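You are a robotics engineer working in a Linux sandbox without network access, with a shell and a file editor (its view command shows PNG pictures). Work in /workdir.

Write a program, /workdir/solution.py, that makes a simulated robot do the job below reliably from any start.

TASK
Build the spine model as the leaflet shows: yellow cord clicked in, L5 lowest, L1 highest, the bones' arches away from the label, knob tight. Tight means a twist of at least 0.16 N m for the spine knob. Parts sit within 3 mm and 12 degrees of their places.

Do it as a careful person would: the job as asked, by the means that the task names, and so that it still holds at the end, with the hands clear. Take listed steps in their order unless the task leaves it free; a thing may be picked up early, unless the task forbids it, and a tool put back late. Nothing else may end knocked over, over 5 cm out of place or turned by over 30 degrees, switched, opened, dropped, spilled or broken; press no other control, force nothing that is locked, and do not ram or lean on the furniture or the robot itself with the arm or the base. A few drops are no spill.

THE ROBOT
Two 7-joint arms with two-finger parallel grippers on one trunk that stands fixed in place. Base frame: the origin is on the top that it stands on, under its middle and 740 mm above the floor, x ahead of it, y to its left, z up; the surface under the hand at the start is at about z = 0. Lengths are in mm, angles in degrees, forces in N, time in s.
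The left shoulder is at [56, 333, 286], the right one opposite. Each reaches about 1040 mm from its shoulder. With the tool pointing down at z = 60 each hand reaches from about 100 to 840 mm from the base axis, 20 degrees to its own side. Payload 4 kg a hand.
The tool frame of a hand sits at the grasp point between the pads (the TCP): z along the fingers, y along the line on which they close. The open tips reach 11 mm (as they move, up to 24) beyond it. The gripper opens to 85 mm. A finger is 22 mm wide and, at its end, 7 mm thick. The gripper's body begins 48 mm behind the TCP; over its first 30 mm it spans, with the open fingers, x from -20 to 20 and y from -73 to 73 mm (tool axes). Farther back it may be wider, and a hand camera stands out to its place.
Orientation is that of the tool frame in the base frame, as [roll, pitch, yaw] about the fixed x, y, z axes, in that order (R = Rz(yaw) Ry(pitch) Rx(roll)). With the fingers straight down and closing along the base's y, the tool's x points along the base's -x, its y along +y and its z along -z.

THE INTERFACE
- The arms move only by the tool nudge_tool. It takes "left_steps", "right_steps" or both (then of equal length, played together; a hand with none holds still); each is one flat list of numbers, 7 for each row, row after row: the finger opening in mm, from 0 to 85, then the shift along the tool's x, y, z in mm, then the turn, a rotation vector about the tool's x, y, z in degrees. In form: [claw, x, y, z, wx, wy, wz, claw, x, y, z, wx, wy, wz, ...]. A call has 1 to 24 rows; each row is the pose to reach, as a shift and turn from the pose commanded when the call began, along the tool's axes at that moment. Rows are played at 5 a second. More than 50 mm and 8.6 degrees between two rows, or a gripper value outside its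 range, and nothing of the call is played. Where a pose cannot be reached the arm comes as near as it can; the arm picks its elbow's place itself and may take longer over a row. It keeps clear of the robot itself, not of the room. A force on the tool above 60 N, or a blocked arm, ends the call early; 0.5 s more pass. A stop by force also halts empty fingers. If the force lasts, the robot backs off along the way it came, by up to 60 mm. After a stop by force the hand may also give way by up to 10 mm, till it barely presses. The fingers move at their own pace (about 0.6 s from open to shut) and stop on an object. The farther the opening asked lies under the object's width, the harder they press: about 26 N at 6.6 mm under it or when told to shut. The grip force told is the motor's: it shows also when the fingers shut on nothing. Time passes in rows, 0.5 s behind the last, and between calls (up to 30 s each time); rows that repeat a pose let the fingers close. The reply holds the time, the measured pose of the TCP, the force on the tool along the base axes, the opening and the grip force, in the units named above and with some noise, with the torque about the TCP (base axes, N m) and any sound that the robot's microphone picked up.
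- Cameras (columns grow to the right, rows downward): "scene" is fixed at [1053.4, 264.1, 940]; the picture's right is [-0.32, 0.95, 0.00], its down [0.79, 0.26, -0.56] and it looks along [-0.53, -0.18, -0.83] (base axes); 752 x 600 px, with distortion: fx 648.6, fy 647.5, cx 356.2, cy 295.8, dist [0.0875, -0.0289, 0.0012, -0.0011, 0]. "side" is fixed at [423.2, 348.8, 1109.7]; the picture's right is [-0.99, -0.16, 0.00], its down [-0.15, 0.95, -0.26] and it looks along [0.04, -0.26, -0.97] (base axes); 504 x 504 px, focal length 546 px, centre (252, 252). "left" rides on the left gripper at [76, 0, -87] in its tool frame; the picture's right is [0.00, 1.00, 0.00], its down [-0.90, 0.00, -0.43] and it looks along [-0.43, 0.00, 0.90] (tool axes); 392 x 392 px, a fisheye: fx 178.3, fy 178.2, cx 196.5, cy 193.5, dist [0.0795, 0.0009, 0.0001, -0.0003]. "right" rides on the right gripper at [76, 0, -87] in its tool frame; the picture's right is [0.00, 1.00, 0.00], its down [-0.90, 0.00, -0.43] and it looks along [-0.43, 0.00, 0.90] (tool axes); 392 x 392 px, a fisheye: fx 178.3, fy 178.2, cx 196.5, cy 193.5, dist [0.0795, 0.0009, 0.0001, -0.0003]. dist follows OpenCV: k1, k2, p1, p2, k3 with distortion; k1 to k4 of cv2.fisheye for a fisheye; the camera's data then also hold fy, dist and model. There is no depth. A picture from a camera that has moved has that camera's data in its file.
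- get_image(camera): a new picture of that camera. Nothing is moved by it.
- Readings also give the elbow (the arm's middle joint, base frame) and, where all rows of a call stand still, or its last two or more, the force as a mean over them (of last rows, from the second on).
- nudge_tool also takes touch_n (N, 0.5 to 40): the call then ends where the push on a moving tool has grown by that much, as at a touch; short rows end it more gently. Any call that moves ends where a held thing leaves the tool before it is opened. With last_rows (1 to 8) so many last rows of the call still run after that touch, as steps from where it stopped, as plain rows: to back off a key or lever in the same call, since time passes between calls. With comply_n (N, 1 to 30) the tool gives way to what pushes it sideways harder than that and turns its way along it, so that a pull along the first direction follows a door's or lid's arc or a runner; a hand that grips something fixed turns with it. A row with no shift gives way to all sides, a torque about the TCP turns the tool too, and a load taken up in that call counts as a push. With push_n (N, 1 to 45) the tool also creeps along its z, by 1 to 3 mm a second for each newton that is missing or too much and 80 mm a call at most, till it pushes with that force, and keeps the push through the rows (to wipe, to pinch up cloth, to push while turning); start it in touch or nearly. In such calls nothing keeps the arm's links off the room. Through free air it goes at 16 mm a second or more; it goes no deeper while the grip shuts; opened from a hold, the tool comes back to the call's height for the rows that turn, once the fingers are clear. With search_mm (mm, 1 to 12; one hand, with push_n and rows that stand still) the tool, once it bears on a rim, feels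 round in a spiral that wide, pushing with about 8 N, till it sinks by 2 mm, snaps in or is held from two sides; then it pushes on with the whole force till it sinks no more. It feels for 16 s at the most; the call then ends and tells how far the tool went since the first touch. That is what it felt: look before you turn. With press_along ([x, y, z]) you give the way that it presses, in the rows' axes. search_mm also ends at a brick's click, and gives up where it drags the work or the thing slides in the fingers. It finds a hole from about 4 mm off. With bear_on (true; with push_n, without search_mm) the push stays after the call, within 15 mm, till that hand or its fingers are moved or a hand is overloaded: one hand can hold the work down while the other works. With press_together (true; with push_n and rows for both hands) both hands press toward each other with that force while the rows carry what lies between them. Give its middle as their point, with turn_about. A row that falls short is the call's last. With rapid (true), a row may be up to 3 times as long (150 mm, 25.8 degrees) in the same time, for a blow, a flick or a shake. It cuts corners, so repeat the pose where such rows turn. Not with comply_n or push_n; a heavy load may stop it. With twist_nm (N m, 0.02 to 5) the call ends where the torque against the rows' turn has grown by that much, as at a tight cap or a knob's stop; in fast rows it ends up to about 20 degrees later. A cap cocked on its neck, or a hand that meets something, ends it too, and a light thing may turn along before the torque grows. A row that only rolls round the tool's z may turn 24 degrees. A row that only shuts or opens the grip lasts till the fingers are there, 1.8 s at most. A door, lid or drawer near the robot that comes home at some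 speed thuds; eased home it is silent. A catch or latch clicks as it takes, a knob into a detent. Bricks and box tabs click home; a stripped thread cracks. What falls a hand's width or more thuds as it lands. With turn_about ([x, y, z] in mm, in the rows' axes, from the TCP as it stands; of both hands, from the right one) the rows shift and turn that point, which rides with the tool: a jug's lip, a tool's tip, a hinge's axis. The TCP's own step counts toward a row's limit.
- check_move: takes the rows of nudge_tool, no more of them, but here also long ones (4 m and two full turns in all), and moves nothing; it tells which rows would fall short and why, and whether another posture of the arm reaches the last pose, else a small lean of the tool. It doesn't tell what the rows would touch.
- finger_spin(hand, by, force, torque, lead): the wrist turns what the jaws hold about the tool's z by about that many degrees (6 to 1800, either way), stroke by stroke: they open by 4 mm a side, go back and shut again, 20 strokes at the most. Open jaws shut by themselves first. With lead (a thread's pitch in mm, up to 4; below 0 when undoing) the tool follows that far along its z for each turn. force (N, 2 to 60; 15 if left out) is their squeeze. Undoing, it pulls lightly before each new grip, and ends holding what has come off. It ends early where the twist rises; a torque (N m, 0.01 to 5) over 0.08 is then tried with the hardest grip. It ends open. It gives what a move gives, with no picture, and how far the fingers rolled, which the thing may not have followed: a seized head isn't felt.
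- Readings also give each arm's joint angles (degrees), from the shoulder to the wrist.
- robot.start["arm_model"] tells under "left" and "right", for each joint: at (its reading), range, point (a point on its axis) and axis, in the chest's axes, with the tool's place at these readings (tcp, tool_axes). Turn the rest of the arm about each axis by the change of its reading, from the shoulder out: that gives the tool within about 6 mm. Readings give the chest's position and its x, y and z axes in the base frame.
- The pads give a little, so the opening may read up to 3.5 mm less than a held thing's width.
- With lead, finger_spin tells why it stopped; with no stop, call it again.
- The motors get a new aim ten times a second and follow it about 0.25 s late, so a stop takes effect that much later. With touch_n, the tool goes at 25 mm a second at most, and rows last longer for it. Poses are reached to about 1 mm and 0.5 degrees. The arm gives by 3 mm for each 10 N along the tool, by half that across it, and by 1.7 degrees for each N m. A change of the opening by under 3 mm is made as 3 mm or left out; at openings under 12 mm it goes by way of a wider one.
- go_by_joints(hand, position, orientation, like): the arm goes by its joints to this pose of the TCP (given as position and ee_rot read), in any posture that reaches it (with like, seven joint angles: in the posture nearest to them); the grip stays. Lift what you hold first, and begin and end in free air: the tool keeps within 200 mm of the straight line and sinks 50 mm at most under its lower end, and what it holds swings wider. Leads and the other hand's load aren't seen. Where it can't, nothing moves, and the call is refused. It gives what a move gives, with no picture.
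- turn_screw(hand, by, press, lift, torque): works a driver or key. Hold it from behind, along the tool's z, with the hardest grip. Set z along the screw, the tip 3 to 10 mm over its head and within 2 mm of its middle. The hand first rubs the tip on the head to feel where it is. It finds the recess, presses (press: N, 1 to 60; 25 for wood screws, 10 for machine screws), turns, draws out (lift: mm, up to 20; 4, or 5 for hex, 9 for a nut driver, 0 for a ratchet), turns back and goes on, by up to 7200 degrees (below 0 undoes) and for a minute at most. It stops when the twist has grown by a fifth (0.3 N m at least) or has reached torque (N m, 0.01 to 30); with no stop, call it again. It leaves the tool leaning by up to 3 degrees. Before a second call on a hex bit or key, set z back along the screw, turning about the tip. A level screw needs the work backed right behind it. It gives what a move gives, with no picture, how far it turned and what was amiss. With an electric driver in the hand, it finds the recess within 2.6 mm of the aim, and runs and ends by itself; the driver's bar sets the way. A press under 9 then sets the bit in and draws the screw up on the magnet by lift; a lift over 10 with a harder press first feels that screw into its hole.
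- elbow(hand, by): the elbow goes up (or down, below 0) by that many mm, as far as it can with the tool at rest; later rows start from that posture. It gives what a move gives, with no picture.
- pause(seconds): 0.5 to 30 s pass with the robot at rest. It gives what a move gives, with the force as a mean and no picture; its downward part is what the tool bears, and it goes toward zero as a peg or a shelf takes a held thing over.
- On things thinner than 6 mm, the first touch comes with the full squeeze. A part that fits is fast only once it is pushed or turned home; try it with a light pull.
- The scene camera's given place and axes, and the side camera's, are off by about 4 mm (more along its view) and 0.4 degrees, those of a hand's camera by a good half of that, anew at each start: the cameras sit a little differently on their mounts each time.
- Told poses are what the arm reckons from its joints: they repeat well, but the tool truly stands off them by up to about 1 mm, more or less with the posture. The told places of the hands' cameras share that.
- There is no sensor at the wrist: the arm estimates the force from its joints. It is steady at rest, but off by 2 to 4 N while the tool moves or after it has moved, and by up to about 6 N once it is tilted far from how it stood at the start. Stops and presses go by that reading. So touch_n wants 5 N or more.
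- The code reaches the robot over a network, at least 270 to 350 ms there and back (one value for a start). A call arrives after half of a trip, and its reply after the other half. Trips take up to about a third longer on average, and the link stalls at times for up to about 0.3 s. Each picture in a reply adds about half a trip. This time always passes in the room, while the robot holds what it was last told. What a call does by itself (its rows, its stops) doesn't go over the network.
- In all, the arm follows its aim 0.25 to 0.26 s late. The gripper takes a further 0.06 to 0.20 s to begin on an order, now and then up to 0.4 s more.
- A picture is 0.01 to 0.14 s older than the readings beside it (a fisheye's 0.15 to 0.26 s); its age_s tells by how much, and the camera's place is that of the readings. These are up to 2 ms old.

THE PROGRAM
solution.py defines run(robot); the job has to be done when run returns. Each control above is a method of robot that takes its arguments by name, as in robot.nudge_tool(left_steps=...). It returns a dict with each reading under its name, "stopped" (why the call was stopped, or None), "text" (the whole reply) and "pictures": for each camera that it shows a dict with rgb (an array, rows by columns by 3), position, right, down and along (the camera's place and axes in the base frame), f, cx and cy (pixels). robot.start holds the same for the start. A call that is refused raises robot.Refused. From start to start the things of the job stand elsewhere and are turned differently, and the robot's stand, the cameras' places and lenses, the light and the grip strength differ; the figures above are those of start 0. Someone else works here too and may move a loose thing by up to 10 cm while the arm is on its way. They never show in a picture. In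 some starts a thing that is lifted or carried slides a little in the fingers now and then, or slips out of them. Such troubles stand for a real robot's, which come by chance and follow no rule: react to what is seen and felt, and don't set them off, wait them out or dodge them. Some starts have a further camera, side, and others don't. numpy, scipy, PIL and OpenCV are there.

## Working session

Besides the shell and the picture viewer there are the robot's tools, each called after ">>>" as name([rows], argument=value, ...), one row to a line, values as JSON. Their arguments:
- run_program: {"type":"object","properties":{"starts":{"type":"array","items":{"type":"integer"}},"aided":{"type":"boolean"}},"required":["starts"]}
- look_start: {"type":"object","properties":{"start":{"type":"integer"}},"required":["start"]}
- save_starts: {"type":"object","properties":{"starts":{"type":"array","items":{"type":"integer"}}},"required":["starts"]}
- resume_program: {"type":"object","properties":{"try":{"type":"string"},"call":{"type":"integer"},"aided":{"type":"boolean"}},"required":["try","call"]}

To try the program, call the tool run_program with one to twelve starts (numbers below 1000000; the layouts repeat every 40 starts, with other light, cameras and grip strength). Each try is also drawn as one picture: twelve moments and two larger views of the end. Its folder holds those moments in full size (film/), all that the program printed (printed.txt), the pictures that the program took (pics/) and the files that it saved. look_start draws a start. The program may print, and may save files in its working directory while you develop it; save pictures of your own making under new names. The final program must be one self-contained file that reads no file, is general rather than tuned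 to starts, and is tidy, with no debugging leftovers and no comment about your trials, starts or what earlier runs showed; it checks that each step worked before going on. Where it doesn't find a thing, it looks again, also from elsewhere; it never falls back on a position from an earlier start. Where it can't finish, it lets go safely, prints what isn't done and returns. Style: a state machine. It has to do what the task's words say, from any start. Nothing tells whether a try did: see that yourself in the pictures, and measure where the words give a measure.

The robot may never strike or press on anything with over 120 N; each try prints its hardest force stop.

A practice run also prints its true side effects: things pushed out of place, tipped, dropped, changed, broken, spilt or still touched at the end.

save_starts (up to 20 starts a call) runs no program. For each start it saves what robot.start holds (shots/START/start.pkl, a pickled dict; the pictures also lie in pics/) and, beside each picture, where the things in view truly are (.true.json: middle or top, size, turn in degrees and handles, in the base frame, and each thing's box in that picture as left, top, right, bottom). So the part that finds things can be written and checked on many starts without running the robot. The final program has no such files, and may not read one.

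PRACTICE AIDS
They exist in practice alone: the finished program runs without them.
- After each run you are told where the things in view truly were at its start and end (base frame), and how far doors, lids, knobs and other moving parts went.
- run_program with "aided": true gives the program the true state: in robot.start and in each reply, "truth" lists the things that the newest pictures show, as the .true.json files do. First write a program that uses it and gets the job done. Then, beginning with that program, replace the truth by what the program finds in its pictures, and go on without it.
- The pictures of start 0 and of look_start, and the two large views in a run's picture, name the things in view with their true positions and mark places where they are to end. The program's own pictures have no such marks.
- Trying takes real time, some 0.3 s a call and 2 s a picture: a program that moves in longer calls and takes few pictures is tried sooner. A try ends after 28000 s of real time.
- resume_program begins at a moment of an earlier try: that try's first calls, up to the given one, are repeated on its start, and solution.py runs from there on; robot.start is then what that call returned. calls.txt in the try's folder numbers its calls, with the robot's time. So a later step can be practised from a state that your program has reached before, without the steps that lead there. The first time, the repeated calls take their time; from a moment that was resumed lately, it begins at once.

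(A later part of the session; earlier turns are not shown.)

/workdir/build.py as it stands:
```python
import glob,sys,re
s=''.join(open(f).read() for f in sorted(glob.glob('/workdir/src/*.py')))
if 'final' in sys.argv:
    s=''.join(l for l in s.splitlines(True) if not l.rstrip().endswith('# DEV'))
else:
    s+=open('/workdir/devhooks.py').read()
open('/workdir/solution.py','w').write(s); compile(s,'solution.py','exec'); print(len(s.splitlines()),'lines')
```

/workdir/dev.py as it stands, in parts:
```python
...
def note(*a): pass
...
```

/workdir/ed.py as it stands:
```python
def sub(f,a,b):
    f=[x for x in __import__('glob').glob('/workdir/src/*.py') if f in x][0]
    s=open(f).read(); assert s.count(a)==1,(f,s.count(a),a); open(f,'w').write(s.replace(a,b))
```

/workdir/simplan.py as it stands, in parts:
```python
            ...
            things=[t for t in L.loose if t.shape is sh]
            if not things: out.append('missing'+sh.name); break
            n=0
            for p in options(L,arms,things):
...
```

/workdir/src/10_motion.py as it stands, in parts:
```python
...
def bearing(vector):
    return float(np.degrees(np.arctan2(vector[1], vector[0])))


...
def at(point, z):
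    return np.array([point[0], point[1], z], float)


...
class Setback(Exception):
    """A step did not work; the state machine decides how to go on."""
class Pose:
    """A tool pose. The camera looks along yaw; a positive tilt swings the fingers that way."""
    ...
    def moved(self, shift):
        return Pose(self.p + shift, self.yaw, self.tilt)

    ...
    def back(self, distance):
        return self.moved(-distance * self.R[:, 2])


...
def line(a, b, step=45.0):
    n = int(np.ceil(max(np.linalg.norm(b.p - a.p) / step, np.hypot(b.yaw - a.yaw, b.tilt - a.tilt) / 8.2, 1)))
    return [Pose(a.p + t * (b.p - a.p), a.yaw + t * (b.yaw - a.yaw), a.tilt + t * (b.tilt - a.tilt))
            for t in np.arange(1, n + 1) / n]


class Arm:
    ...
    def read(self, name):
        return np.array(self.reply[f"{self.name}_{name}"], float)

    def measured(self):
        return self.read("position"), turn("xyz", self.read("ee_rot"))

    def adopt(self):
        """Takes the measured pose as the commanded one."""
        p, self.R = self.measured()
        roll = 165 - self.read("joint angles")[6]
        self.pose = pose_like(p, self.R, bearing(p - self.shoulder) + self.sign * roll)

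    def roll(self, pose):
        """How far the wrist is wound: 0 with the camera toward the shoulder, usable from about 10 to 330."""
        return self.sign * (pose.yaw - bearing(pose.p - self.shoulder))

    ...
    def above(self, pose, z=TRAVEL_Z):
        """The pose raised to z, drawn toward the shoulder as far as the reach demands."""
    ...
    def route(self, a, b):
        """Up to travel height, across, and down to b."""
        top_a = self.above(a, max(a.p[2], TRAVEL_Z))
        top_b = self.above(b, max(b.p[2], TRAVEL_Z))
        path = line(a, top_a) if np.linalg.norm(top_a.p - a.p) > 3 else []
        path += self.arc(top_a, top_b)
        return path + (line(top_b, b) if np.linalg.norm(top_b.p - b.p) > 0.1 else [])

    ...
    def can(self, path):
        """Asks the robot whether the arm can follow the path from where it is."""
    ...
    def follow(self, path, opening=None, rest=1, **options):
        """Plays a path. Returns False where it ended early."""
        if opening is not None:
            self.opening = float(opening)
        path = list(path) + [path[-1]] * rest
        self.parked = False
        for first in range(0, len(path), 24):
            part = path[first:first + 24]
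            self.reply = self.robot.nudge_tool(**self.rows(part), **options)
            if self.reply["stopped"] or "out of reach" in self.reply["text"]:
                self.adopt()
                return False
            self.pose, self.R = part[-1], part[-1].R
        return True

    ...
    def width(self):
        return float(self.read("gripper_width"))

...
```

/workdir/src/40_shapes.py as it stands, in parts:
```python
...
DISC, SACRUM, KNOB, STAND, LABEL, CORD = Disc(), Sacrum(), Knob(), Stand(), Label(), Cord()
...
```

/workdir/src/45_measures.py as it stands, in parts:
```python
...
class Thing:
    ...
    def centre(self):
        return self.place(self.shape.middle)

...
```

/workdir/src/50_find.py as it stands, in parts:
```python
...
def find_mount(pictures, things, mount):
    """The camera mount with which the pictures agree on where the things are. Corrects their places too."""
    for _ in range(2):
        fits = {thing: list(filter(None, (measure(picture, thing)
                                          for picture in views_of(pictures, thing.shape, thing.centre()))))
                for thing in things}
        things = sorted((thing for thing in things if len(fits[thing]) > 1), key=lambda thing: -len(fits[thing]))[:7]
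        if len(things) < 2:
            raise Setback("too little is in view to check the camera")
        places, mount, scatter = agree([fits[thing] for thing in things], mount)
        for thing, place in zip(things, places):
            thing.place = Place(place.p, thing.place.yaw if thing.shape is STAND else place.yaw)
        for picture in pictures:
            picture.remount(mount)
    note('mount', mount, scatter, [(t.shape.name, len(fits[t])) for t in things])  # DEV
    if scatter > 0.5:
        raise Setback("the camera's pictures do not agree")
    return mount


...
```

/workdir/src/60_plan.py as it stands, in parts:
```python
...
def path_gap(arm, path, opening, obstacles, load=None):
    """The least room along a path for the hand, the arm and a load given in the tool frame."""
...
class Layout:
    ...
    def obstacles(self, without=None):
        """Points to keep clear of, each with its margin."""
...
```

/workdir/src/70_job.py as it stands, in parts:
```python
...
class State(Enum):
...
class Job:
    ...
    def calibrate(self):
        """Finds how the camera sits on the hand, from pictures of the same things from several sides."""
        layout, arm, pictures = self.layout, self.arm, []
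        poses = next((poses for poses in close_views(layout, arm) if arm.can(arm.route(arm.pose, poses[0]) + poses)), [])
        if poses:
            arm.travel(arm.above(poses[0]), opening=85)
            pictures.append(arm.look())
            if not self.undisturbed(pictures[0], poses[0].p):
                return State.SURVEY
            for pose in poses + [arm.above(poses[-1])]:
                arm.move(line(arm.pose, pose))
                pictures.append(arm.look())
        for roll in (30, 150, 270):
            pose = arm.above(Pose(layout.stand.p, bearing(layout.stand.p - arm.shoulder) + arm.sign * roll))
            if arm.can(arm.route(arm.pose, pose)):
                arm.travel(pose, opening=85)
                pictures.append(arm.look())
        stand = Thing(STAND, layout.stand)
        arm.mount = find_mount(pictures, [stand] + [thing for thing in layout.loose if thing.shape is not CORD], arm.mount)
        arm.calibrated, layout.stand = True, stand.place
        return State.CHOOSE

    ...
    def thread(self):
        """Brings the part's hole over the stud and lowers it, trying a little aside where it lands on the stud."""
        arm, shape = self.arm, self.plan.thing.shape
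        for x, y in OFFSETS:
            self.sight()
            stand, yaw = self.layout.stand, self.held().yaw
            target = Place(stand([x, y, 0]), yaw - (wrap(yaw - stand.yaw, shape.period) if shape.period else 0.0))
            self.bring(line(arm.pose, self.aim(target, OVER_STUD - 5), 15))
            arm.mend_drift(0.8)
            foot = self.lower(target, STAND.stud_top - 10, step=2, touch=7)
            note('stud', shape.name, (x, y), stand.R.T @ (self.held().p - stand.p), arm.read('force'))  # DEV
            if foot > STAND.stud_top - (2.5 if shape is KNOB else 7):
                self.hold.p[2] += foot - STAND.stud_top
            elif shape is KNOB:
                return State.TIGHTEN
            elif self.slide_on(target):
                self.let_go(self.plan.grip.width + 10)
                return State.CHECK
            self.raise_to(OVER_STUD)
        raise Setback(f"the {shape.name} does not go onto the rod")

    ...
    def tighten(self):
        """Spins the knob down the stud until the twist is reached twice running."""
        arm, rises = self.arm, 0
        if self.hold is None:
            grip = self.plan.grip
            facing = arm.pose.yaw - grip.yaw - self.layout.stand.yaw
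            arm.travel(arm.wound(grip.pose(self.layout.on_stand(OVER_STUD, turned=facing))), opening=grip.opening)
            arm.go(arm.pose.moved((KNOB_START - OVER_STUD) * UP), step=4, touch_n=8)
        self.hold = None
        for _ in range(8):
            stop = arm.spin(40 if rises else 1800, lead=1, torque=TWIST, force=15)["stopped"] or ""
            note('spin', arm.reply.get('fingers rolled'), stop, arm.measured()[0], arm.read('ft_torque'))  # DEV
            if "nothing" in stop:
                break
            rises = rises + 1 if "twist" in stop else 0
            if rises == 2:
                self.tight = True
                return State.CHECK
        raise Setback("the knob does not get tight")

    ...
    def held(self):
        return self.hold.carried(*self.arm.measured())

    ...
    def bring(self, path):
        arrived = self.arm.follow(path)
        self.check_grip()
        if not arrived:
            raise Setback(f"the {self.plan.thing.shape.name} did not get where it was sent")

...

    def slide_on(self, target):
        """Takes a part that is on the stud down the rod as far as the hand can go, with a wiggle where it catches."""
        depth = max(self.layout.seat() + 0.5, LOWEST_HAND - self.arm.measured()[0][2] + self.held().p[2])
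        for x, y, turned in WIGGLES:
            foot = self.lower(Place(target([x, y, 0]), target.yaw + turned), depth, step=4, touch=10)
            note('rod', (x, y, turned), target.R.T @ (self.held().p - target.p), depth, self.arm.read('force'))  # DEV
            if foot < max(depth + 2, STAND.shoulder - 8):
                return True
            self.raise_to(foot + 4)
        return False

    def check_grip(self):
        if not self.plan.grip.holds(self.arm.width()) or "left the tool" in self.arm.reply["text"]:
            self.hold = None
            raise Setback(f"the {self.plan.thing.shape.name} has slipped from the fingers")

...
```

```bash
cd /workdir; for s in 2 3 32 13 26 9; do echo == $s; grep -E " (stud|rod) " runs/021_start$s/log.txt | grep -v knob | awk '{printf "%s:%s:%s ", $3, $4, $5}' | sed 's/stud:/\n/g' | tr '\n' '|' | sed 's/rod:(0:0/r/g'; echo; done
```

```text
== 2
|sacrum:(0 r |disc:(0 r |L5:(0 r |disc:(0 r |L4:(0 r |disc:(0 r |L3:(0 r |disc:(0 r |L2:(0 r |disc:(0 r |L1:(0 r |disc:(0 r 
== 3
|sacrum:(0 r |disc:(0 r |L5:(0 r |disc:(0 r |L4:(0 r |disc:(0 r |L3:(0 r |disc:(0 r |L2:(0 r |disc:(0 r |L1:(0 r |disc:(0 r 
== 32
|sacrum:(0 r r.80 rod:(0:-0.80 r r |disc:(0 |disc:(0 r |L5:(0 r |disc:(0 r |L4:(0 |L4:(0 r |disc:(0 r |L3:(0 r |disc:(0 |disc:(0 r |L2:(0 r |disc:(0 r |L1:(0 r |disc:(0 r 
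== 13
|sacrum:(0 r |disc:(0 r |L5:(0 r |disc:(0 r |L4:(0 r |disc:(0 r |L3:(0 r |disc:(0 r |L2:(0 r |disc:(0 r |L1:(0 r |disc:(0 r 
== 26
|sacrum:(0 r |disc:(0 r |L5:(0 r |disc:(0 r |L4:(0 r |disc:(0 r |L3:(0 r |disc:(0 r |L2:(0 r |disc:(0 r |L1:(0 r |disc:(0 r 
== 9
|sacrum:(0 r r.80 rod:(0:-0.80 r r rod:(1.20:0 rod:(-1.20:0 |sacrum:(0 r r.80 rod:(0:-0.80 r r rod:(1.20:0 rod:(-1.20:0 |sacrum:(0 r r.80 rod:(0:-0.80 r r rod:(1.20:0 rod:(-1.20:0 |sacrum:(0 r r.80 rod:(0:-0.80 r r rod:(1.20:0 rod:(-1.20:0 |sacrum:(1.80 r r.80 rod:(0:-0.80 r r rod:(1.20:0 rod:(-1.20:0 |sacrum:(-1.80 r r.80 rod:(0:-0.80 r r rod:(1.20:0 rod:(-1.20:0 |sacrum:(0 r r.80 rod:(0:-0.80 r r rod:(1.20:0 rod:(-1.20:0 |sacrum:(0 r r.80 rod:(0:-0.80 r r rod:(1.20:0 rod:(-1.20:0 |sacrum:(2 r r.80 rod:(0:-0.80 r |disc:(0 r |L5:(0 r |disc:(0 r |L4:(0 r |disc:(0 r |L3:(0 r |disc:(0 r |L2:(0 r |disc:(0 r |L1:(0 r 
```

```bash
cd /workdir; cat > /tmp/a.py <<'EOF'
from ed import sub
sub('job', """            if foot > STAND.stud_top - (2.5 if shape is KNOB else 7):
                self.hold.p[2] += foot - STAND.stud_top
            elif shape is KNOB:
""", """            if foot > STAND.stud_top - (2.5 if shape is KNOB else 7):
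                self.hold.p[2] += foot - STAND.stud_top
                if shape is KNOB and self.feel_for_stud():
                    return State.TIGHTEN
            elif shape is KNOB:
""")
sub('job', """    def slide_on(self, target):""", """    def feel_for_stud(self):
        \"\"\"Feels round with the knob until it sinks onto the stud, then gives the stand its place back.\"\"\"
        arm = self.arm
        arm.follow([arm.pose] * 2, search_mm=4, push_n=8)
        arm.adopt()
        self.check_grip()
        aside = at(self.held().p - self.layout.stand.p, 0)
        note('search', self.held().p - self.layout.stand.p, arm.read('force'))  # DEV
        if np.linalg.norm(aside) > 3:
            self.bring(line(arm.pose, arm.pose.moved(aside * (1.5 / np.linalg.norm(aside) - 1)), 2))
        return self.held().p[2] < STAND.stud_top - 3.5

    def slide_on(self, target):""")
sub('job', """        for roll in (30, 150, 270):
            pose = arm.above(Pose(layout.stand.p, bearing(layout.stand.p - arm.shoulder) + arm.sign * roll))
            if arm.can(arm.route(arm.pose, pose)):
""", """        for spot, roll in product([self.plan.thing.centre()] * (not poses) + [layout.stand.p], (30, 150, 270)):
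            pose = arm.above(Pose(spot, bearing(spot - arm.shoulder) + arm.sign * roll))
            way = arm.route(arm.pose, pose)
            if path_gap(arm, way, 85, layout.obstacles()) > 0 and arm.can(way):
""")
sub('find', """        if len(things) < 2:
""", """        if not things:
""")
sub('motion', """            if self.reply["stopped"] or "out of reach" in self.reply["text"]:
""", """            if self.reply["stopped"] or "out of reach" in self.reply["text"]:
                if not options: note('  short', self.name, part[-1].p, self.roll(part[-1]), part[-1].tilt, self.measured()[0], self.read('joint angles'), self.read('elbow'), self.reply['text'].split('chest axes')[-1][40:])  # DEV
""")
sub('job', """            self.hold = None
            raise Setback(f"the {self.plan.thing.shape.name} has slipped""", """            note('SLIP', self.plan.thing.shape.name, self.held().p, self.arm.width())  # DEV
            self.hold = None
            raise Setback(f"the {self.plan.thing.shape.name} has slipped""")
EOF
python - < /tmp/a.py; python build.py
```

```text
1671 lines
```

>>> run_program(starts=[45,48,51,54,55,57,58,59,60,61,62,63])

```text
start 45: the program ran to its end; ended at 1134 s after 423 calls; force stops 0; side effects: none; picture: runs/023_start45/film.png
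truly, at the start (base frame, mm): spine stand middle [438.0, 188.0, 121.0], turned -106.0 degrees; sacrum middle [402.0, -90.0, 18.0], turned -10.0 degrees; spinal disc middle [626.0, 158.0, 5.0], turned 103.0 degrees; vertebra middle [642.0, 273.0, 15.0], turned 2.0 degrees; spinal disc middle [294.0, 201.0, 5.0], turned 23.0 degrees; vertebra middle [745.0, -58.0, 15.0], turned 164.0 degrees; spinal disc middle [292.0, 84.0, 5.0], turned -9.0 degrees; vertebra middle [598.0, 36.0, 15.0], turned 175.0 degrees; spinal disc middle [348.0, -221.0, 5.0], turned 3.0 degrees; vertebra middle [545.0, -109.0, 15.0], turned 93.0 degrees; spinal disc middle [236.0, -178.0, 5.0], turned -65.0 degrees; vertebra middle [883.0, -71.0, 15.0], turned 39.0 degrees; spinal disc middle [193.0, 143.0, 5.0], turned 84.0 degrees; yellow nerve cord middle [283.0, -20.0, 96.0], turned -95.0 degrees; spine knob middle [421.0, 0.0, 8.0], turned 177.0 degrees; cord block middle [283.0, -20.0, 16.0], turned 175.0 degrees
truly, at the end (base frame, mm): spine stand middle [438.0, 188.0, 121.0], turned -105.0 degrees; sacrum middle [449.0, 184.0, 38.0], turned -105.0 degrees; spinal disc middle [438.0, 188.0, 126.0], turned -104.0 degrees; vertebra middle [461.0, 180.0, 80.0], turned -108.0 degrees; spinal disc middle [438.0, 187.0, 61.0], turned -105.0 degrees; vertebra middle [462.0, 179.0, 113.0], turned -111.0 degrees; spinal disc middle [438.0, 187.0, 93.0], turned -106.0 degrees; vertebra middle [462.0, 180.0, 146.0], turned -106.0 degrees; spinal disc middle [438.0, 188.0, 225.0], turned 75.0 degrees; vertebra middle [463.0, 181.0, 179.0], turned -105.0 degrees; spinal disc middle [438.0, 187.0, 159.0], turned 74.0 degrees; vertebra middle [463.0, 181.0, 212.0], turned -104.0 degrees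; spinal disc middle [438.0, 188.0, 192.0], turned 75.0 degrees; yellow nerve cord middle [465.0, 180.0, 134.0], turned 70.0 degrees; spine knob middle [438.0, 188.0, 238.0], turned 46.0 degrees; muscle stimulator middle [245.0, -790.0, 37.0], turned 0.0 degrees
The disc seems to have been moved.
Setback in carry: the disc has slipped from the fingers.
The spine model is built.

start 48: the program ran to its end; ended at 1047 s after 405 calls; force stops 0; side effects: none; picture: runs/023_start48/film.png
truly, at the start (base frame, mm): spine stand middle [422.0, 29.0, 121.0], turned -179.0 degrees; sacrum middle [274.0, -139.0, 18.0], turned -67.0 degrees; spinal disc middle [265.0, 1.0, 5.0], turned -129.0 degrees; vertebra middle [631.0, 42.0, 15.0], turned -106.0 degrees; spinal disc middle [219.0, 256.0, 5.0], turned 166.0 degrees; vertebra middle [745.0, 236.0, 15.0], turned 163.0 degrees; spinal disc middle [300.0, 184.0, 5.0], turned 163.0 degrees; vertebra middle [788.0, 39.0, 15.0], turned 176.0 degrees; spinal disc middle [426.0, 204.0, 5.0], turned -122.0 degrees; vertebra middle [564.0, -94.0, 15.0], turned 7.0 degrees; spinal disc middle [254.0, 114.0, 5.0], turned -77.0 degrees; vertebra middle [598.0, 187.0, 15.0], turned -85.0 degrees; spinal disc middle [82.0, 138.0, 5.0], turned 155.0 degrees; yellow nerve cord middle [172.0, -43.0, 96.0], turned -120.0 degrees; spine knob middle [165.0, -139.0, 8.0], turned 177.0 degrees; leaflet middle [640.0, -285.0, 133.0], turned -174.0 degrees
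truly, at the end (base frame, mm): spine stand middle [422.0, 29.0, 121.0], turned 179.0 degrees; sacrum middle [422.0, 18.0, 38.0], turned 177.0 degrees; spinal disc middle [423.0, 29.0, 61.0], turned 0.0 degrees; vertebra middle [423.0, 4.0, 80.0], turned -178.0 degrees; spinal disc middle [423.0, 29.0, 192.0], turned -179.0 degrees; vertebra middle [422.0, 4.0, 113.0], turned 178.0 degrees; spinal disc middle [423.0, 29.0, 159.0], turned 177.0 degrees; vertebra middle [422.0, 4.0, 146.0], turned 179.0 degrees; spinal disc middle [423.0, 29.0, 93.0], turned 0.0 degrees; vertebra middle [421.0, 3.0, 179.0], turned 177.0 degrees; spinal disc middle [422.0, 29.0, 126.0], turned 0.0 degrees; vertebra middle [422.0, 3.0, 212.0], turned 179.0 degrees; spinal disc middle [423.0, 28.0, 225.0], turned 179.0 degrees; yellow nerve cord middle [421.0, 1.0, 134.0], turned -33.0 degrees; spine knob middle [422.0, 29.0, 238.0], turned -85.0 degrees; muscle stimulator middle [245.0, -790.0, 37.0], turned 0.0 degrees
Setback in carry: the disc has slipped from the fingers.
Setback in pick: the hand met something at the disc.
The spine model is built.

start 51: the program ran to its end; ended at 1277 s after 587 calls; force stops 0; side effects: spine knob on the floor; picture: runs/023_start51/film.png
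truly, at the start (base frame, mm): spine stand middle [443.0, 164.0, 121.0], turned 139.0 degrees; sacrum middle [308.0, -205.0, 18.0], turned -94.0 degrees; spinal disc middle [308.0, 203.0, 5.0], turned -43.0 degrees; vertebra middle [873.0, 131.0, 15.0], turned -22.0 degrees; spinal disc middle [343.0, 15.0, 5.0], turned -173.0 degrees; vertebra middle [612.0, 218.0, 15.0], turned -82.0 degrees; spinal disc middle [182.0, 217.0, 5.0], turned 10.0 degrees; vertebra middle [518.0, -5.0, 15.0], turned 54.0 degrees; spinal disc middle [307.0, -99.0, 5.0], turned -144.0 degrees; vertebra middle [683.0, -36.0, 15.0], turned 30.0 degrees; spinal disc middle [175.0, 71.0, 5.0], turned 63.0 degrees; vertebra middle [816.0, -41.0, 15.0], turned -12.0 degrees; spinal disc middle [303.0, 129.0, 5.0], turned -163.0 degrees; yellow nerve cord middle [218.0, -58.0, 96.0], turned -85.0 degrees; spine knob middle [119.0, -71.0, 8.0], turned -13.0 degrees; cord block middle [218.0, -58.0, 16.0], turned -175.0 degrees
truly, at the end (base frame, mm): spine stand middle [444.0, 164.0, 121.0], turned 139.0 degrees; sacrum middle [436.0, 156.0, 38.0], turned 139.0 degrees; spinal disc middle [444.0, 164.0, 61.0], turned -46.0 degrees; vertebra middle [429.0, 144.0, 80.0], turned 142.0 degrees; spinal disc middle [443.0, 164.0, 126.0], turned -42.0 degrees; vertebra middle [428.0, 145.0, 113.0], turned 140.0 degrees; spinal disc middle [444.0, 164.0, 225.0], turned -41.0 degrees; vertebra middle [427.0, 146.0, 146.0], turned 138.0 degrees; spinal disc middle [444.0, 164.0, 159.0], turned -43.0 degrees; vertebra middle [427.0, 145.0, 179.0], turned 139.0 degrees; spinal disc middle [444.0, 165.0, 192.0], turned 139.0 degrees; vertebra middle [427.0, 145.0, 212.0], turned 139.0 degrees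; spinal disc middle [444.0, 164.0, 93.0], turned -38.0 degrees; yellow nerve cord middle [425.0, 143.0, 134.0], turned -37.0 degrees; spine knob middle [-55.0, 1700.0, -725.0], turned 129.0 degrees; muscle stimulator middle [245.0, -790.0, 37.0], turned 0.0 degrees
Setback in pick: the hand met something at the L4.
Setback in pick: the L4 has slipped from the fingers.
Setback in pick: the disc has slipped from the fingers.
Setback in tighten: the knob does not get tight.
Setback in check: the knob is not in its place.
The knob seems to have been moved.
Setback in approach: the knob is not where it was.
Setback in approach: the knob is not where it was.
Setback in approach: the knob is not where it was.
Setback in approach: the knob is not where it was.
Setback in approach: the knob is not where it was.
Setback in approach: the knob is not where it was.
Setback in approach: the knob is not where it was.
Not done: knob.

start 54: the program ran to its end; ended at 934 s after 361 calls; force stops 0; side effects: none; picture: runs/023_start54/film.png
truly, at the start (base frame, mm): spine stand middle [418.0, 12.0, 121.0], turned 177.0 degrees; sacrum middle [305.0, -123.0, 18.0], turned -124.0 degrees; spinal disc middle [224.0, 203.0, 5.0], turned 52.0 degrees; vertebra middle [492.0, 278.0, 15.0], turned 1.0 degrees; spinal disc middle [391.0, 215.0, 5.0], turned 148.0 degrees; vertebra middle [716.0, 74.0, 15.0], turned 179.0 degrees; spinal disc middle [220.0, -162.0, 5.0], turned 86.0 degrees; vertebra middle [562.0, 117.0, 15.0], turned 161.0 degrees; spinal disc middle [418.0, -192.0, 5.0], turned -155.0 degrees; vertebra middle [609.0, -44.0, 15.0], turned 153.0 degrees; spinal disc middle [392.0, 110.0, 5.0], turned 1.0 degrees; vertebra middle [755.0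, -53.0, 15.0], turned -54.0 degrees; spinal disc middle [104.0, 5.0, 5.0], turned 108.0 degrees; yellow nerve cord middle [244.0, 51.0, 96.0], turned -83.0 degrees; spine knob middle [313.0, 153.0, 8.0], turned 136.0 degrees; cord block middle [244.0, 51.0, 16.0], turned -173.0 degrees
truly, at the end (base frame, mm): spine stand middle [419.0, 12.0, 121.0], turned 177.0 degrees; sacrum middle [418.0, 1.0, 38.0], turned 177.0 degrees; spinal disc middle [419.0, 12.0, 192.0], turned 177.0 degrees; vertebra middle [419.0, -13.0, 80.0], turned 179.0 degrees; spinal disc middle [419.0, 12.0, 126.0], turned 178.0 degrees; vertebra middle [418.0, -13.0, 113.0], turned 178.0 degrees; spinal disc middle [419.0, 12.0, 93.0], turned 179.0 degrees; vertebra middle [418.0, -14.0, 146.0], turned 178.0 degrees; spinal disc middle [419.0, 12.0, 225.0], turned -3.0 degrees; vertebra middle [417.0, -14.0, 179.0], turned 177.0 degrees; spinal disc middle [419.0, 12.0, 61.0], turned 1.0 degrees; vertebra middle [417.0, -14.0, 212.0], turned 177.0 degrees; spinal disc middle [419.0, 12.0, 159.0], turned 178.0 degrees; yellow nerve cord middle [417.0, -16.0, 134.0], turned 5.0 degrees; spine knob middle [419.0, 12.0, 238.0], turned -88.0 degrees; muscle stimulator middle [245.0, -790.0, 37.0], turned 0.0 degrees
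The spine model is built.

start 55: the program ran to its end; ended at 1252 s after 486 calls; force stops 0; side effects: none; picture: runs/023_start55/film.png
truly, at the start (base frame, mm): spine stand middle [437.0, 22.0, 121.0], turned 176.0 degrees; sacrum middle [247.0, 264.0, 18.0], turned -172.0 degrees; spinal disc middle [443.0, 181.0, 5.0], turned -104.0 degrees; vertebra middle [733.0, 78.0, 15.0], turned 83.0 degrees; spinal disc middle [190.0, 82.0, 5.0], turned 126.0 degrees; vertebra middle [742.0, -50.0, 15.0], turned -132.0 degrees; spinal disc middle [474.0, -93.0, 5.0], turned 37.0 degrees; vertebra middle [607.0, 104.0, 15.0], turned 173.0 degrees; spinal disc middle [241.0, -192.0, 5.0], turned 26.0 degrees; vertebra middle [597.0, -39.0, 15.0], turned -68.0 degrees; spinal disc middle [302.0, 144.0, 5.0], turned 172.0 degrees; vertebra middle [875.0, 115.0, 15.0], turned -81.0 degrees; spinal disc middle [319.0, -60.0, 5.0], turned 87.0 degrees; yellow nerve cord middle [164.0, -39.0, 96.0], turned -115.0 degrees; spine knob middle [240.0, 12.0, 8.0], turned -49.0 degrees; leaflet middle [699.0, -283.0, 133.0], turned -179.0 degrees
truly, at the end (base frame, mm): spine stand middle [437.0, 23.0, 121.0], turned 175.0 degrees; sacrum middle [436.0, 11.0, 38.0], turned 176.0 degrees; spinal disc middle [437.0, 23.0, 192.0], turned -5.0 degrees; vertebra middle [433.0, -2.0, 80.0], turned 172.0 degrees; spinal disc middle [437.0, 23.0, 225.0], turned 175.0 degrees; vertebra middle [434.0, -2.0, 113.0], turned 173.0 degrees; spinal disc middle [437.0, 22.0, 61.0], turned 176.0 degrees; vertebra middle [435.0, -2.0, 146.0], turned 175.0 degrees; spinal disc middle [437.0, 22.0, 159.0], turned 175.0 degrees; vertebra middle [435.0, -3.0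, 179.0], turned 176.0 degrees; spinal disc middle [437.0, 23.0, 126.0], turned -8.0 degrees; vertebra middle [435.0, -3.0, 212.0], turned 176.0 degrees; spinal disc middle [437.0, 23.0, 93.0], turned -5.0 degrees; yellow nerve cord middle [435.0, -6.0, 134.0], turned -30.0 degrees; spine knob middle [437.0, 23.0, 238.0], turned 93.0 degrees; muscle stimulator middle [245.0, -790.0, 37.0], turned 0.0 degrees
Setback in approach: the sacrum is not where it was.
Setback in carry: the disc has slipped from the fingers.
Setback in approach: the disc is not where it was.
Setback in pick: the L3 has slipped from the fingers.
Setback in carry: the L2 has slipped from the fingers.
The spine model is built.

start 57: the program ran to its end; ended at 1013 s after 383 calls; force stops 0; side effects: none; picture: runs/023_start57/film.png
truly, at the start (base frame, mm): spine stand middle [394.0, 31.0, 121.0], turned -179.0 degrees; sacrum middle [365.0, -240.0, 18.0], turned -144.0 degrees; spinal disc middle [451.0, -138.0, 5.0], turned 49.0 degrees; vertebra middle [702.0, 53.0, 15.0], turned -44.0 degrees; spinal disc middle [116.0, 205.0, 5.0], turned 162.0 degrees; vertebra middle [722.0, -100.0, 15.0], turned 109.0 degrees; spinal disc middle [217.0, 78.0, 5.0], turned 2.0 degrees; vertebra middle [448.0, 198.0, 15.0], turned 9.0 degrees; spinal disc middle [569.0, 7.0, 5.0], turned 43.0 degrees; vertebra middle [574.0, 151.0, 15.0], turned 4.0 degrees; spinal disc middle [384.0, -118.0, 5.0], turned -81.0 degrees; vertebra middle [782.0, 193.0, 15.0], turned 20.0 degrees; spinal disc middle [138.0, 20.0, 5.0], turned -41.0 degrees; yellow nerve cord middle [264.0, -114.0, 96.0], turned -75.0 degrees; spine knob middle [105.0, -119.0, 8.0], turned 45.0 degrees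; cord block middle [264.0, -114.0, 16.0], turned -165.0 degrees
truly, at the end (base frame, mm): spine stand middle [394.0, 31.0, 121.0], turned -179.0 degrees; sacrum middle [394.0, 20.0, 38.0], turned -179.0 degrees; spinal disc middle [394.0, 31.0, 93.0], turned -178.0 degrees; vertebra middle [394.0, 6.0, 80.0], turned -178.0 degrees; spinal disc middle [394.0, 31.0, 192.0], turned 0.0 degrees; vertebra middle [394.0, 6.0, 113.0], turned -180.0 degrees; spinal disc middle [394.0, 32.0, 126.0], turned 1.0 degrees; vertebra middle [394.0, 6.0, 146.0], turned 180.0 degrees; spinal disc middle [394.0, 31.0, 61.0], turned -175.0 degrees; vertebra middle [394.0, 5.0, 179.0], turned -179.0 degrees; spinal disc middle [394.0, 32.0, 225.0], turned 1.0 degrees; vertebra middle [395.0, 6.0, 212.0], turned -179.0 degrees; spinal disc middle [394.0, 31.0, 159.0], turned 1.0 degrees; yellow nerve cord middle [395.0, 3.0, 134.0], turned 16.0 degrees; spine knob middle [394.0, 31.0, 238.0], turned -176.0 degrees; muscle stimulator middle [245.0, -790.0, 37.0], turned 0.0 degrees
Setback in approach: the disc is not where it was.
The spine model is built.

start 58: the program ran to its end; ended at 916 s after 357 calls; force stops 0; side effects: none; picture: runs/023_start58/film.png
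truly, at the start (base frame, mm): spine stand middle [455.0, 10.0, 121.0], turned -161.0 degrees; sacrum middle [469.0, 237.0, 18.0], turned -95.0 degrees; spinal disc middle [288.0, -26.0, 5.0], turned 139.0 degrees; vertebra middle [859.0, 241.0, 15.0], turned -81.0 degrees; spinal disc middle [170.0, 53.0, 5.0], turned -71.0 degrees; vertebra middle [800.0, -5.0, 15.0], turned -8.0 degrees; spinal disc middle [261.0, 174.0, 5.0], turned -39.0 degrees; vertebra middle [636.0, 218.0, 15.0], turned 12.0 degrees; spinal disc middle [580.0, 95.0, 5.0], turned -146.0 degrees; vertebra middle [612.0, -59.0, 15.0], turned -54.0 degrees; spinal disc middle [402.0, 197.0, 5.0], turned 83.0 degrees; vertebra middle [946.0, 10.0, 15.0], turned 56.0 degrees; spinal disc middle [254.0, 75.0, 5.0], turned 167.0 degrees; yellow nerve cord middle [253.0, -113.0, 96.0], turned -99.0 degrees; spine knob middle [334.0, -139.0, 8.0], turned 4.0 degrees; cord block middle [253.0, -113.0, 16.0], turned 171.0 degrees
truly, at the end (base frame, mm): spine stand middle [455.0, 10.0, 121.0], turned -161.0 degrees; sacrum middle [459.0, 0.0, 38.0], turned -161.0 degrees; spinal disc middle [455.0, 11.0, 93.0], turned -163.0 degrees; vertebra middle [464.0, -13.0, 80.0], turned -160.0 degrees; spinal disc middle [455.0, 11.0, 225.0], turned 20.0 degrees; vertebra middle [463.0, -13.0, 113.0], turned -160.0 degrees; spinal disc middle [455.0, 11.0, 159.0], turned 21.0 degrees; vertebra middle [464.0, -13.0, 146.0], turned -159.0 degrees; spinal disc middle [455.0, 11.0, 61.0], turned 20.0 degrees; vertebra middle [463.0, -14.0, 179.0], turned -162.0 degrees; spinal disc middle [455.0, 10.0, 126.0], turned -166.0 degrees; vertebra middle [463.0, -14.0, 212.0], turned -162.0 degrees; spinal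 disc middle [456.0, 10.0, 192.0], turned -160.0 degrees; yellow nerve cord middle [465.0, -16.0, 134.0], turned 10.0 degrees; spine knob middle [455.0, 10.0, 238.0], turned 146.0 degrees; muscle stimulator middle [295.0, -790.0, 37.0], turned 0.0 degrees
The spine model is built.

start 59: the program ran to its end; ended at 965 s after 372 calls; force stops 0; side effects: none; picture: runs/023_start59/film.png
truly, at the start (base frame, mm): spine stand middle [442.0, 39.0, 121.0], turned 175.0 degrees; sacrum middle [274.0, 180.0, 18.0], turned 77.0 degrees; spinal disc middle [545.0, 209.0, 5.0], turned -23.0 degrees; vertebra middle [712.0, 155.0, 15.0], turned 154.0 degrees; spinal disc middle [292.0, 43.0, 5.0], turned -6.0 degrees; vertebra middle [682.0, -11.0, 15.0], turned -3.0 degrees; spinal disc middle [92.0, 6.0, 5.0], turned -62.0 degrees; vertebra middle [570.0, 32.0, 15.0], turned -179.0 degrees; spinal disc middle [382.0, -193.0, 5.0], turned 100.0 degrees; vertebra middle [503.0, -92.0, 15.0], turned 174.0 degrees; spinal disc middle [199.0, -185.0, 5.0], turned -82.0 degrees; vertebra middle [909.0, 87.0, 15.0], turned 115.0 degrees; spinal disc middle [439.0, 208.0, 5.0], turned 67.0 degrees; yellow nerve cord middle [145.0, -82.0, 96.0], turned -94.0 degrees; spine knob middle [173.0, 2.0, 8.0], turned 72.0 degrees; leaflet middle [729.0, -279.0, 133.0], turned 176.0 degrees
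truly, at the end (base frame, mm): spine stand middle [442.0, 39.0, 121.0], turned 175.0 degrees; sacrum middle [442.0, 28.0, 38.0], turned 179.0 degrees; spinal disc middle [442.0, 39.0, 192.0], turned -5.0 degrees; vertebra middle [439.0, 14.0, 80.0], turned 174.0 degrees; spinal disc middle [442.0, 39.0, 61.0], turned 179.0 degrees; vertebra middle [439.0, 14.0, 113.0], turned 174.0 degrees; spinal disc middle [442.0, 39.0, 159.0], turned -5.0 degrees; vertebra middle [439.0, 14.0, 146.0], turned 173.0 degrees; spinal disc middle [442.0, 39.0, 126.0], turned 174.0 degrees; vertebra middle [440.0, 13.0, 179.0], turned 175.0 degrees; spinal disc middle [442.0, 39.0, 225.0], turned -5.0 degrees; vertebra middle [440.0, 13.0, 212.0], turned 175.0 degrees; spinal disc middle [442.0, 39.0, 93.0], turned 174.0 degrees; yellow nerve cord middle [442.0, 11.0, 134.0], turned -8.0 degrees; spine knob middle [442.0, 39.0, 238.0], turned 177.0 degrees; muscle stimulator middle [245.0, -790.0, 37.0], turned 0.0 degrees
Setback in approach: the L5 is not where it was.
The spine model is built.

start 60: the program ran to its end; ended at 989 s after 385 calls; force stops 0; side effects: none; picture: runs/023_start60/film.png
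truly, at the start (base frame, mm): spine stand middle [579.0, 5.0, 121.0], turned -11.0 degrees; sacrum middle [280.0, -27.0, 18.0], turned -169.0 degrees; spinal disc middle [222.0, 292.0, 5.0], turned -110.0 degrees; vertebra middle [535.0, 283.0, 15.0], turned 36.0 degrees; spinal disc middle [59.0, 83.0, 5.0], turned 79.0 degrees; vertebra middle [677.0, 187.0, 15.0], turned -5.0 degrees; spinal disc middle [176.0, 195.0, 5.0], turned -93.0 degrees; vertebra middle [284.0, 95.0, 15.0], turned -7.0 degrees; spinal disc middle [419.0, 194.0, 5.0], turned -122.0 degrees; vertebra middle [422.0, -68.0, 15.0], turned -5.0 degrees; spinal disc middle [438.0, 41.0, 5.0], turned -44.0 degrees; vertebra middle [818.0, -48.0, 15.0], turned -16.0 degrees; spinal disc middle [289.0, 215.0, 5.0], turned -79.0 degrees; yellow nerve cord middle [177.0, -23.0, 96.0], turned -106.0 degrees; spine knob middle [275.0, -194.0, 8.0], turned -39.0 degrees; cord block middle [177.0, -23.0, 16.0], turned 164.0 degrees
truly, at the end (base frame, mm): spine stand middle [579.0, 5.0, 121.0], turned -13.0 degrees; sacrum middle [582.0, 16.0, 38.0], turned -14.0 degrees; spinal disc middle [580.0, 5.0, 192.0], turned 168.0 degrees; vertebra middle [584.0, 30.0, 80.0], turned -10.0 degrees; spinal disc middle [580.0, 5.0, 225.0], turned -12.0 degrees; vertebra middle [585.0, 30.0, 113.0], turned -14.0 degrees; spinal disc middle [580.0, 5.0, 159.0], turned 169.0 degrees; vertebra middle [586.0, 30.0, 146.0], turned -13.0 degrees; spinal disc middle [579.0, 5.0, 93.0], turned 166.0 degrees; vertebra middle [585.0, 30.0, 179.0], turned -14.0 degrees; spinal disc middle [580.0, 5.0, 61.0], turned 166.0 degrees; vertebra middle [586.0, 30.0, 212.0], turned -14.0 degrees; spinal disc middle [579.0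, 5.0, 126.0], turned 166.0 degrees; yellow nerve cord middle [586.0, 32.0, 134.0], turned 151.0 degrees; spine knob middle [579.0, 5.0, 238.0], turned 173.0 degrees; muscle stimulator middle [245.0, -790.0, 37.0], turned 0.0 degrees
Setback in approach: the disc is not where it was.
The spine model is built.

start 61: the program ran to its end; ended at 950 s after 362 calls; force stops 0; side effects: none; picture: runs/023_start61/film.png
truly, at the start (base frame, mm): spine stand middle [425.0, 12.0, 121.0], turned -159.0 degrees; sacrum middle [253.0, 44.0, 18.0], turned 46.0 degrees; spinal disc middle [394.0, 180.0, 5.0], turned -80.0 degrees; vertebra middle [705.0, 147.0, 15.0], turned -119.0 degrees; spinal disc middle [311.0, 218.0, 5.0], turned 176.0 degrees; vertebra middle [736.0, -71.0, 15.0], turned -141.0 degrees; spinal disc middle [228.0, 285.0, 5.0], turned -145.0 degrees; vertebra middle [497.0, 180.0, 15.0], turned 2.0 degrees; spinal disc middle [349.0, -233.0, 5.0], turned -41.0 degrees; vertebra middle [574.0, -121.0, 15.0], turned -164.0 degrees; spinal disc middle [464.0, -120.0, 5.0], turned -10.0 degrees; vertebra middle [878.0, 27.0, 15.0], turned -62.0 degrees; spinal disc middle [284.0, -60.0, 5.0], turned -69.0 degrees; yellow nerve cord middle [149.0, -34.0, 96.0], turned -93.0 degrees; spine knob middle [342.0, 312.0, 8.0], turned 161.0 degrees; leaflet middle [623.0, -296.0, 133.0], turned 179.0 degrees
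truly, at the end (base frame, mm): spine stand middle [425.0, 12.0, 121.0], turned -160.0 degrees; sacrum middle [429.0, 2.0, 38.0], turned -159.0 degrees; spinal disc middle [425.0, 12.0, 126.0], turned 16.0 degrees; vertebra middle [434.0, -11.0, 80.0], turned -157.0 degrees; spinal disc middle [425.0, 12.0, 159.0], turned -162.0 degrees; vertebra middle [432.0, -12.0, 113.0], turned -164.0 degrees; spinal disc middle [425.0, 12.0, 192.0], turned 22.0 degrees; vertebra middle [435.0, -11.0, 146.0], turned -158.0 degrees; spinal disc middle [425.0, 12.0, 225.0], turned 19.0 degrees; vertebra middle [433.0, -12.0, 179.0], turned -162.0 degrees; spinal disc middle [425.0, 12.0, 93.0], turned -164.0 degrees; vertebra middle [434.0, -12.0, 212.0], turned -160.0 degrees; spinal disc middle [425.0, 12.0, 61.0], turned 21.0 degrees; yellow nerve cord middle [435.0, -14.0, 134.0], turned 15.0 degrees; spine knob middle [425.0, 12.0, 238.0], turned 26.0 degrees; muscle stimulator middle [245.0, -790.0, 37.0], turned 0.0 degrees
The spine model is built.

start 62: the program ran to its end; ended at 963 s after 362 calls; force stops 0; side effects: none; picture: runs/023_start62/film.png
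truly, at the start (base frame, mm): spine stand middle [434.0, -3.0, 121.0], turned 162.0 degrees; sacrum middle [397.0, -178.0, 18.0], turned -116.0 degrees; spinal disc middle [440.0, 135.0, 5.0], turned -52.0 degrees; vertebra middle [755.0, 103.0, 15.0], turned -162.0 degrees; spinal disc middle [181.0, -211.0, 5.0], turned 57.0 degrees; vertebra middle [689.0, -107.0, 15.0], turned -91.0 degrees; spinal disc middle [152.0, 46.0, 5.0], turned 59.0 degrees; vertebra middle [608.0, 87.0, 15.0], turned 175.0 degrees; spinal disc middle [284.0, -63.0, 5.0], turned 179.0 degrees; vertebra middle [582.0, -76.0, 15.0], turned 178.0 degrees; spinal disc middle [423.0, 238.0, 5.0], turned 43.0 degrees; vertebra middle [933.0, 34.0, 15.0], turned -47.0 degrees; spinal disc middle [284.0, -116.0, 5.0], turned -178.0 degrees; yellow nerve cord middle [287.0, 28.0, 96.0], turned -61.0 degrees; spine knob middle [337.0, 141.0, 8.0], turned -108.0 degrees; cord block middle [287.0, 28.0, 16.0], turned -151.0 degrees
truly, at the end (base frame, mm): spine stand middle [434.0, -3.0, 121.0], turned 162.0 degrees; sacrum middle [430.0, -14.0, 38.0], turned 159.0 degrees; spinal disc middle [435.0, -3.0, 61.0], turned -18.0 degrees; vertebra middle [425.0, -26.0, 80.0], turned 160.0 degrees; spinal disc middle [434.0, -3.0, 225.0], turned 163.0 degrees; vertebra middle [424.0, -26.0, 113.0], turned 157.0 degrees; spinal disc middle [434.0, -3.0, 159.0], turned 164.0 degrees; vertebra middle [427.0, -27.0, 146.0], turned 163.0 degrees; spinal disc middle [434.0, -3.0, 93.0], turned -20.0 degrees; vertebra middle [426.0, -28.0, 179.0], turned 162.0 degrees; spinal disc middle [434.0, -3.0, 192.0], turned 161.0 degrees; vertebra middle [426.0, -28.0, 212.0], turned 163.0 degrees; spinal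 disc middle [434.0, -3.0, 126.0], turned -23.0 degrees; yellow nerve cord middle [424.0, -29.0, 134.0], turned 11.0 degrees; spine knob middle [434.0, -3.0, 238.0], turned 32.0 degrees; muscle stimulator middle [245.0, -790.0, 37.0], turned 0.0 degrees
The spine model is built.

start 63: the program ran to its end; ended at 917 s after 353 calls; force stops 0; side effects: none; picture: runs/023_start63/film.png
truly, at the start (base frame, mm): spine stand middle [444.0, -47.0, 121.0], turned 91.0 degrees; sacrum middle [80.0, -168.0, 18.0], turned 176.0 degrees; spinal disc middle [283.0, 169.0, 5.0], turned -89.0 degrees; vertebra middle [782.0, 149.0, 15.0], turned 24.0 degrees; spinal disc middle [227.0, 81.0, 5.0], turned 42.0 degrees; vertebra middle [604.0, 22.0, 15.0], turned -173.0 degrees; spinal disc middle [129.0, 91.0, 5.0], turned -174.0 degrees; vertebra middle [464.0, 144.0, 15.0], turned -83.0 degrees; spinal disc middle [382.0, 59.0, 5.0], turned -178.0 degrees; vertebra middle [605.0, -93.0, 15.0], turned 73.0 degrees; spinal disc middle [235.0, 269.0, 5.0], turned -179.0 degrees; vertebra middle [875.0, -10.0, 15.0], turned 9.0 degrees; spinal disc middle [225.0, -159.0, 5.0], turned -42.0 degrees; yellow nerve cord middle [210.0, -59.0, 96.0], turned -100.0 degrees; spine knob middle [129.0, 4.0, 8.0], turned -104.0 degrees; leaflet middle [633.0, -286.0, 133.0], turned 177.0 degrees
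truly, at the end (base frame, mm): spine stand middle [444.0, -48.0, 121.0], turned 88.0 degrees; sacrum middle [433.0, -47.0, 38.0], turned 86.0 degrees; spinal disc middle [444.0, -47.0, 192.0], turned -93.0 degrees; vertebra middle [418.0, -47.0, 80.0], turned 89.0 degrees; spinal disc middle [444.0, -48.0, 126.0], turned 91.0 degrees; vertebra middle [418.0, -46.0, 113.0], turned 86.0 degrees; spinal disc middle [444.0, -47.0, 159.0], turned -92.0 degrees; vertebra middle [418.0, -46.0, 146.0], turned 87.0 degrees; spinal disc middle [443.0, -48.0, 61.0], turned 86.0 degrees; vertebra middle [418.0, -46.0, 179.0], turned 88.0 degrees; spinal disc middle [444.0, -47.0, 225.0], turned 88.0 degrees; vertebra middle [418.0, -46.0, 212.0], turned 87.0 degrees; spinal disc middle [444.0, -47.0, 93.0], turned -94.0 degrees; yellow nerve cord middle [416.0, -46.0, 134.0], turned -102.0 degrees; spine knob middle [444.0, -48.0, 238.0], turned -30.0 degrees; muscle stimulator middle [245.0, -790.0, 37.0], turned 0.0 degrees
The spine model is built.
```

```bash
cd /workdir; python build.py; cp solution.py good_023.py; cp -r src src_bak4; grep -n -A60 "plan knob" runs/023_start51/log.txt | head -70 | cut -c1-220
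```

```text
1671 lines
187:920 p100 plan knob right  [0.00 0.00 9.00] 0.00 0.00 [119.2 -72.1 27.7] 77.1 [443.7 163.3 282.7] 180.0 5 26
188-930 p102 near knob [0.08 -0.34 0.00] 0.00 0.98
189-935 p102 grip knob 29.0 [0.50 -0.03 -1.77]
190-944 p103 stand [443.6 163.1 0.00] 0.53 [443.4 162.8 0.00] 138.8 1.00
191-944 p103 held knob 0.83 [-3.69 0.48 0.00] [-0.00 0.00 0.64]
192-949 p103 stud knob (0 0) [-0.22 0.02 238.3] [1.30 0.40 2.00]
193-970 p103 spin 170.0 the grip shut on nothing [445.2 166.2 262.2] [-0.11 0.07 0.20]
194-970 p103 SETBACK tighten the knob does not get tight
195-973 p104 seated knob 0.25 
196-977 p105 seated knob 0.03 
197-980 p106 seated knob 0.21 
198-980 p106 SETBACK check the knob is not in its place
199-1006 p111 stand [443.7 163.3 0.00] 0.42 [444.0 163.5 0.00] 140.1 0.62
200-1006 p111 stand [443.8 163.1 0.00] 0.43 [444.0 164.6 0.00] 178.6 0.12
201-1006 p111 stand [443.2 164.1 0.00] 0.61 [443.2 164.0 0.00] 138.4 1.00
202-1006 p111 stand [443.3 164.1 0.00] 0.62 [443.2 164.0 0.00] 138.4 1.00
203-1006 p111 survey 5 [443.2 164.0 0.00] 138.4 leaflet 0.90 [688.0 -160.0 0.00] 172.0 ((knob [309.2 384.0]))
204:1006 p111 plan knob left  [0.00 0.00 9.00] 40.0 0.00 [309.2 384.0 27.7] 27.8 [443.2 164.0 282.7] 180.0 4 27
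205-1018 p112 MOVED knob [309.2 384.0 0.00]
206-1038 p117 stand [443.6 163.1 0.00] 0.42 [443.9 163.4 0.00] 140.1 0.60
207-1038 p117 stand [443.6 163.0 0.00] 0.43 [443.8 164.4 0.00] 175.7 0.10
208-1038 p117 stand [443.2 164.5 0.00] 0.61 [443.1 164.5 0.00] 138.1 1.00
209-1038 p117 stand [443.2 164.5 0.00] 0.61 [443.2 164.4 0.00] 138.1 1.00
210-1038 p117 survey 5 [443.2 164.4 0.00] 138.1 leaflet 0.90 [688.0 -160.0 0.00] 172.0 ((knob [311.8 384.8]))
211:1038 p117 plan knob left  [0.00 0.00 9.00] 40.0 0.00 [311.8 384.8 27.7] 27.7 [443.2 164.4 282.7] 180.0 4 27
212-1052 p119 SETBACK approach the knob is not where it was
213-1075 p124 stand [443.4 163.3 0.00] 0.42 [443.7 163.7 0.00] 139.9 0.65
214-1075 p124 stand [443.4 163.2 0.00] 0.43 [443.6 164.9 0.00] 178.9 0.15
215-1075 p124 stand [443.3 164.5 0.00] 0.62 [443.2 164.4 0.00] 138.2 1.00
216-1075 p124 stand [443.3 164.6 0.00] 0.61 [443.2 164.4 0.00] 138.2 1.00
217-1075 p124 survey 5 [443.2 164.4 0.00] 138.2 leaflet 0.90 [676.0 -156.0 0.00] 172.0 ((knob [316.7 388.1]))
218:1075 p124 plan knob left  [0.00 0.00 9.00] 40.0 0.00 [316.7 388.1 27.7] 27.2 [443.2 164.4 282.7] 180.0 4 27
219-1088 p126 SETBACK approach the knob is not where it was
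220-1113 p131 stand [443.6 163.3 0.00] 0.42 [444.1 163.9 0.00] 140.3 0.62
221-1113 p131 stand [443.6 163.3 0.00] 0.43 [443.8 164.7 0.00] 178.6 0.17
222-1113 p131 stand [443.6 164.5 0.00] 0.65 [443.6 164.5 0.00] 138.5 1.00
223-1113 p131 stand [443.6 164.5 0.00] 0.67 [443.6 164.5 0.00] 138.5 1.00
224-1113 p131 survey 5 [443.6 164.5 0.00] 138.5 leaflet 0.90 [688.0 -160.0 0.00] 172.0 ((knob [311.0 388.0]))
225:1113 p131 plan knob left  [0.00 0.00 9.00] 40.0 0.00 [311.0 388.0 27.7] 27.0 [443.6 164.5 282.7] 180.0 4 27
226-1126 p133 SETBACK approach the knob is not where it was
227-1146 p138 stand [443.5 162.9 0.00] 0.42 [444.0 163.5 0.00] 139.8 0.62
228-1146 p138 stand [443.6 163.0 0.00] 0.43 [443.8 164.3 0.00] 178.1 0.17
229-1146 p138 stand [443.3 164.5 0.00] 0.64 [443.1 164.3 0.00] 138.3 1.00
230-1146 p138 stand [443.4 164.5 0.00] 0.65 [443.2 164.2 0.00] 138.3 1.00
231-1146 p138 survey 5 [443.2 164.2 0.00] 138.3 leaflet 0.89 [684.0 -160.0 0.00] 172.0 ((knob [296.4 388.3]))
232:1146 p138 plan knob left  [0.00 0.00 9.00] 40.0 0.00 [296.4 388.3 27.7] 26.1 [443.2 164.2 282.7] 180.0 4 27
233-1162 p140 SETBACK approach the knob is not where it was
234-1183 p145 stand [443.4 162.8 0.00] 0.42 [443.7 163.2 0.00] 140.3 0.65
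235-1183 p145 stand [443.3 162.9 0.00] 0.43 [443.6 164.4 0.00] 177.9 0.12
236-1183 p145 stand [443.2 164.4 0.00] 0.62 [443.2 164.4 0.00] 138.4 1.00
237-1183 p145 stand [443.2 164.4 0.00] 0.62 [443.2 164.4 0.00] 138.4 1.00
238-1183 p145 survey 5 [443.2 164.4 0.00] 138.4 leaflet 0.90 [688.0 -160.0 0.00] 172.0 ((knob [307.6 387.6]))
239:1183 p145 plan knob left  [0.00 0.00 9.00] 40.0 0.00 [307.6 387.6 27.7] 26.9 [443.2 164.4 282.7] 180.0 4 27
240-1198 p147 SETBACK approach the knob is not where it was
241-1218 p152 stand [443.3 163.2 0.00] 0.42 [443.7 163.6 0.00] 140.0 0.62
242-1218 p152 stand [443.5 163.1 0.00] 0.43 [443.7 164.5 0.00] 176.7 0.10
243-1218 p152 stand [443.3 164.3 0.00] 0.62 [443.3 164.3 0.00] 138.3 1.00
244-1218 p152 stand [443.3 164.2 0.00] 0.64 [443.3 164.3 0.00] 138.3 1.00
245-1218 p152 survey 5 [443.3 164.3 0.00] 138.3 leaflet 0.89 [688.0 -160.0 0.00] 172.0 ((knob [307.0 385.6]))
246:1218 p152 plan knob left  [0.00 0.00 9.00] 40.0 0.00 [307.0 385.6 27.7] 27.3 [443.3 164.3 282.7] 180.0 4 27
247-1232 p154 SETBACK approach the knob is not where it was
248-1253 p159 stand [443.3 163.0 0.00] 0.42 [443.8 163.4 0.00] 140.4 0.60
249-1253 p159 stand [443.4 163.1 0.00] 0.43 [443.6 164.7 0.00] 179.0 0.12
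250-1253 p159 stand [443.2 164.1 0.00] 0.64 [443.3 164.1 0.00] 138.6 1.00
251-1253 p159 stand [443.2 164.1 0.00] 0.65 [443.2 164.1 0.00] 138.6 1.00
252-1253 p159 survey 5 [443.2 164.1 0.00] 138.6 leaflet 0.89 [676.0 -156.0 0.00] 172.0 ((knob [310.5 386.5]))
253:1253 p159 plan knob left  [0.00 0.00 9.00] 40.0 0.00 [310.5 386.5 27.7] 27.3 [443.2 164.1 282.7] 180.0 4 27
254-1268 p161 SETBACK approach the knob is not where it was
255-1276 p161 real 1726.1
```

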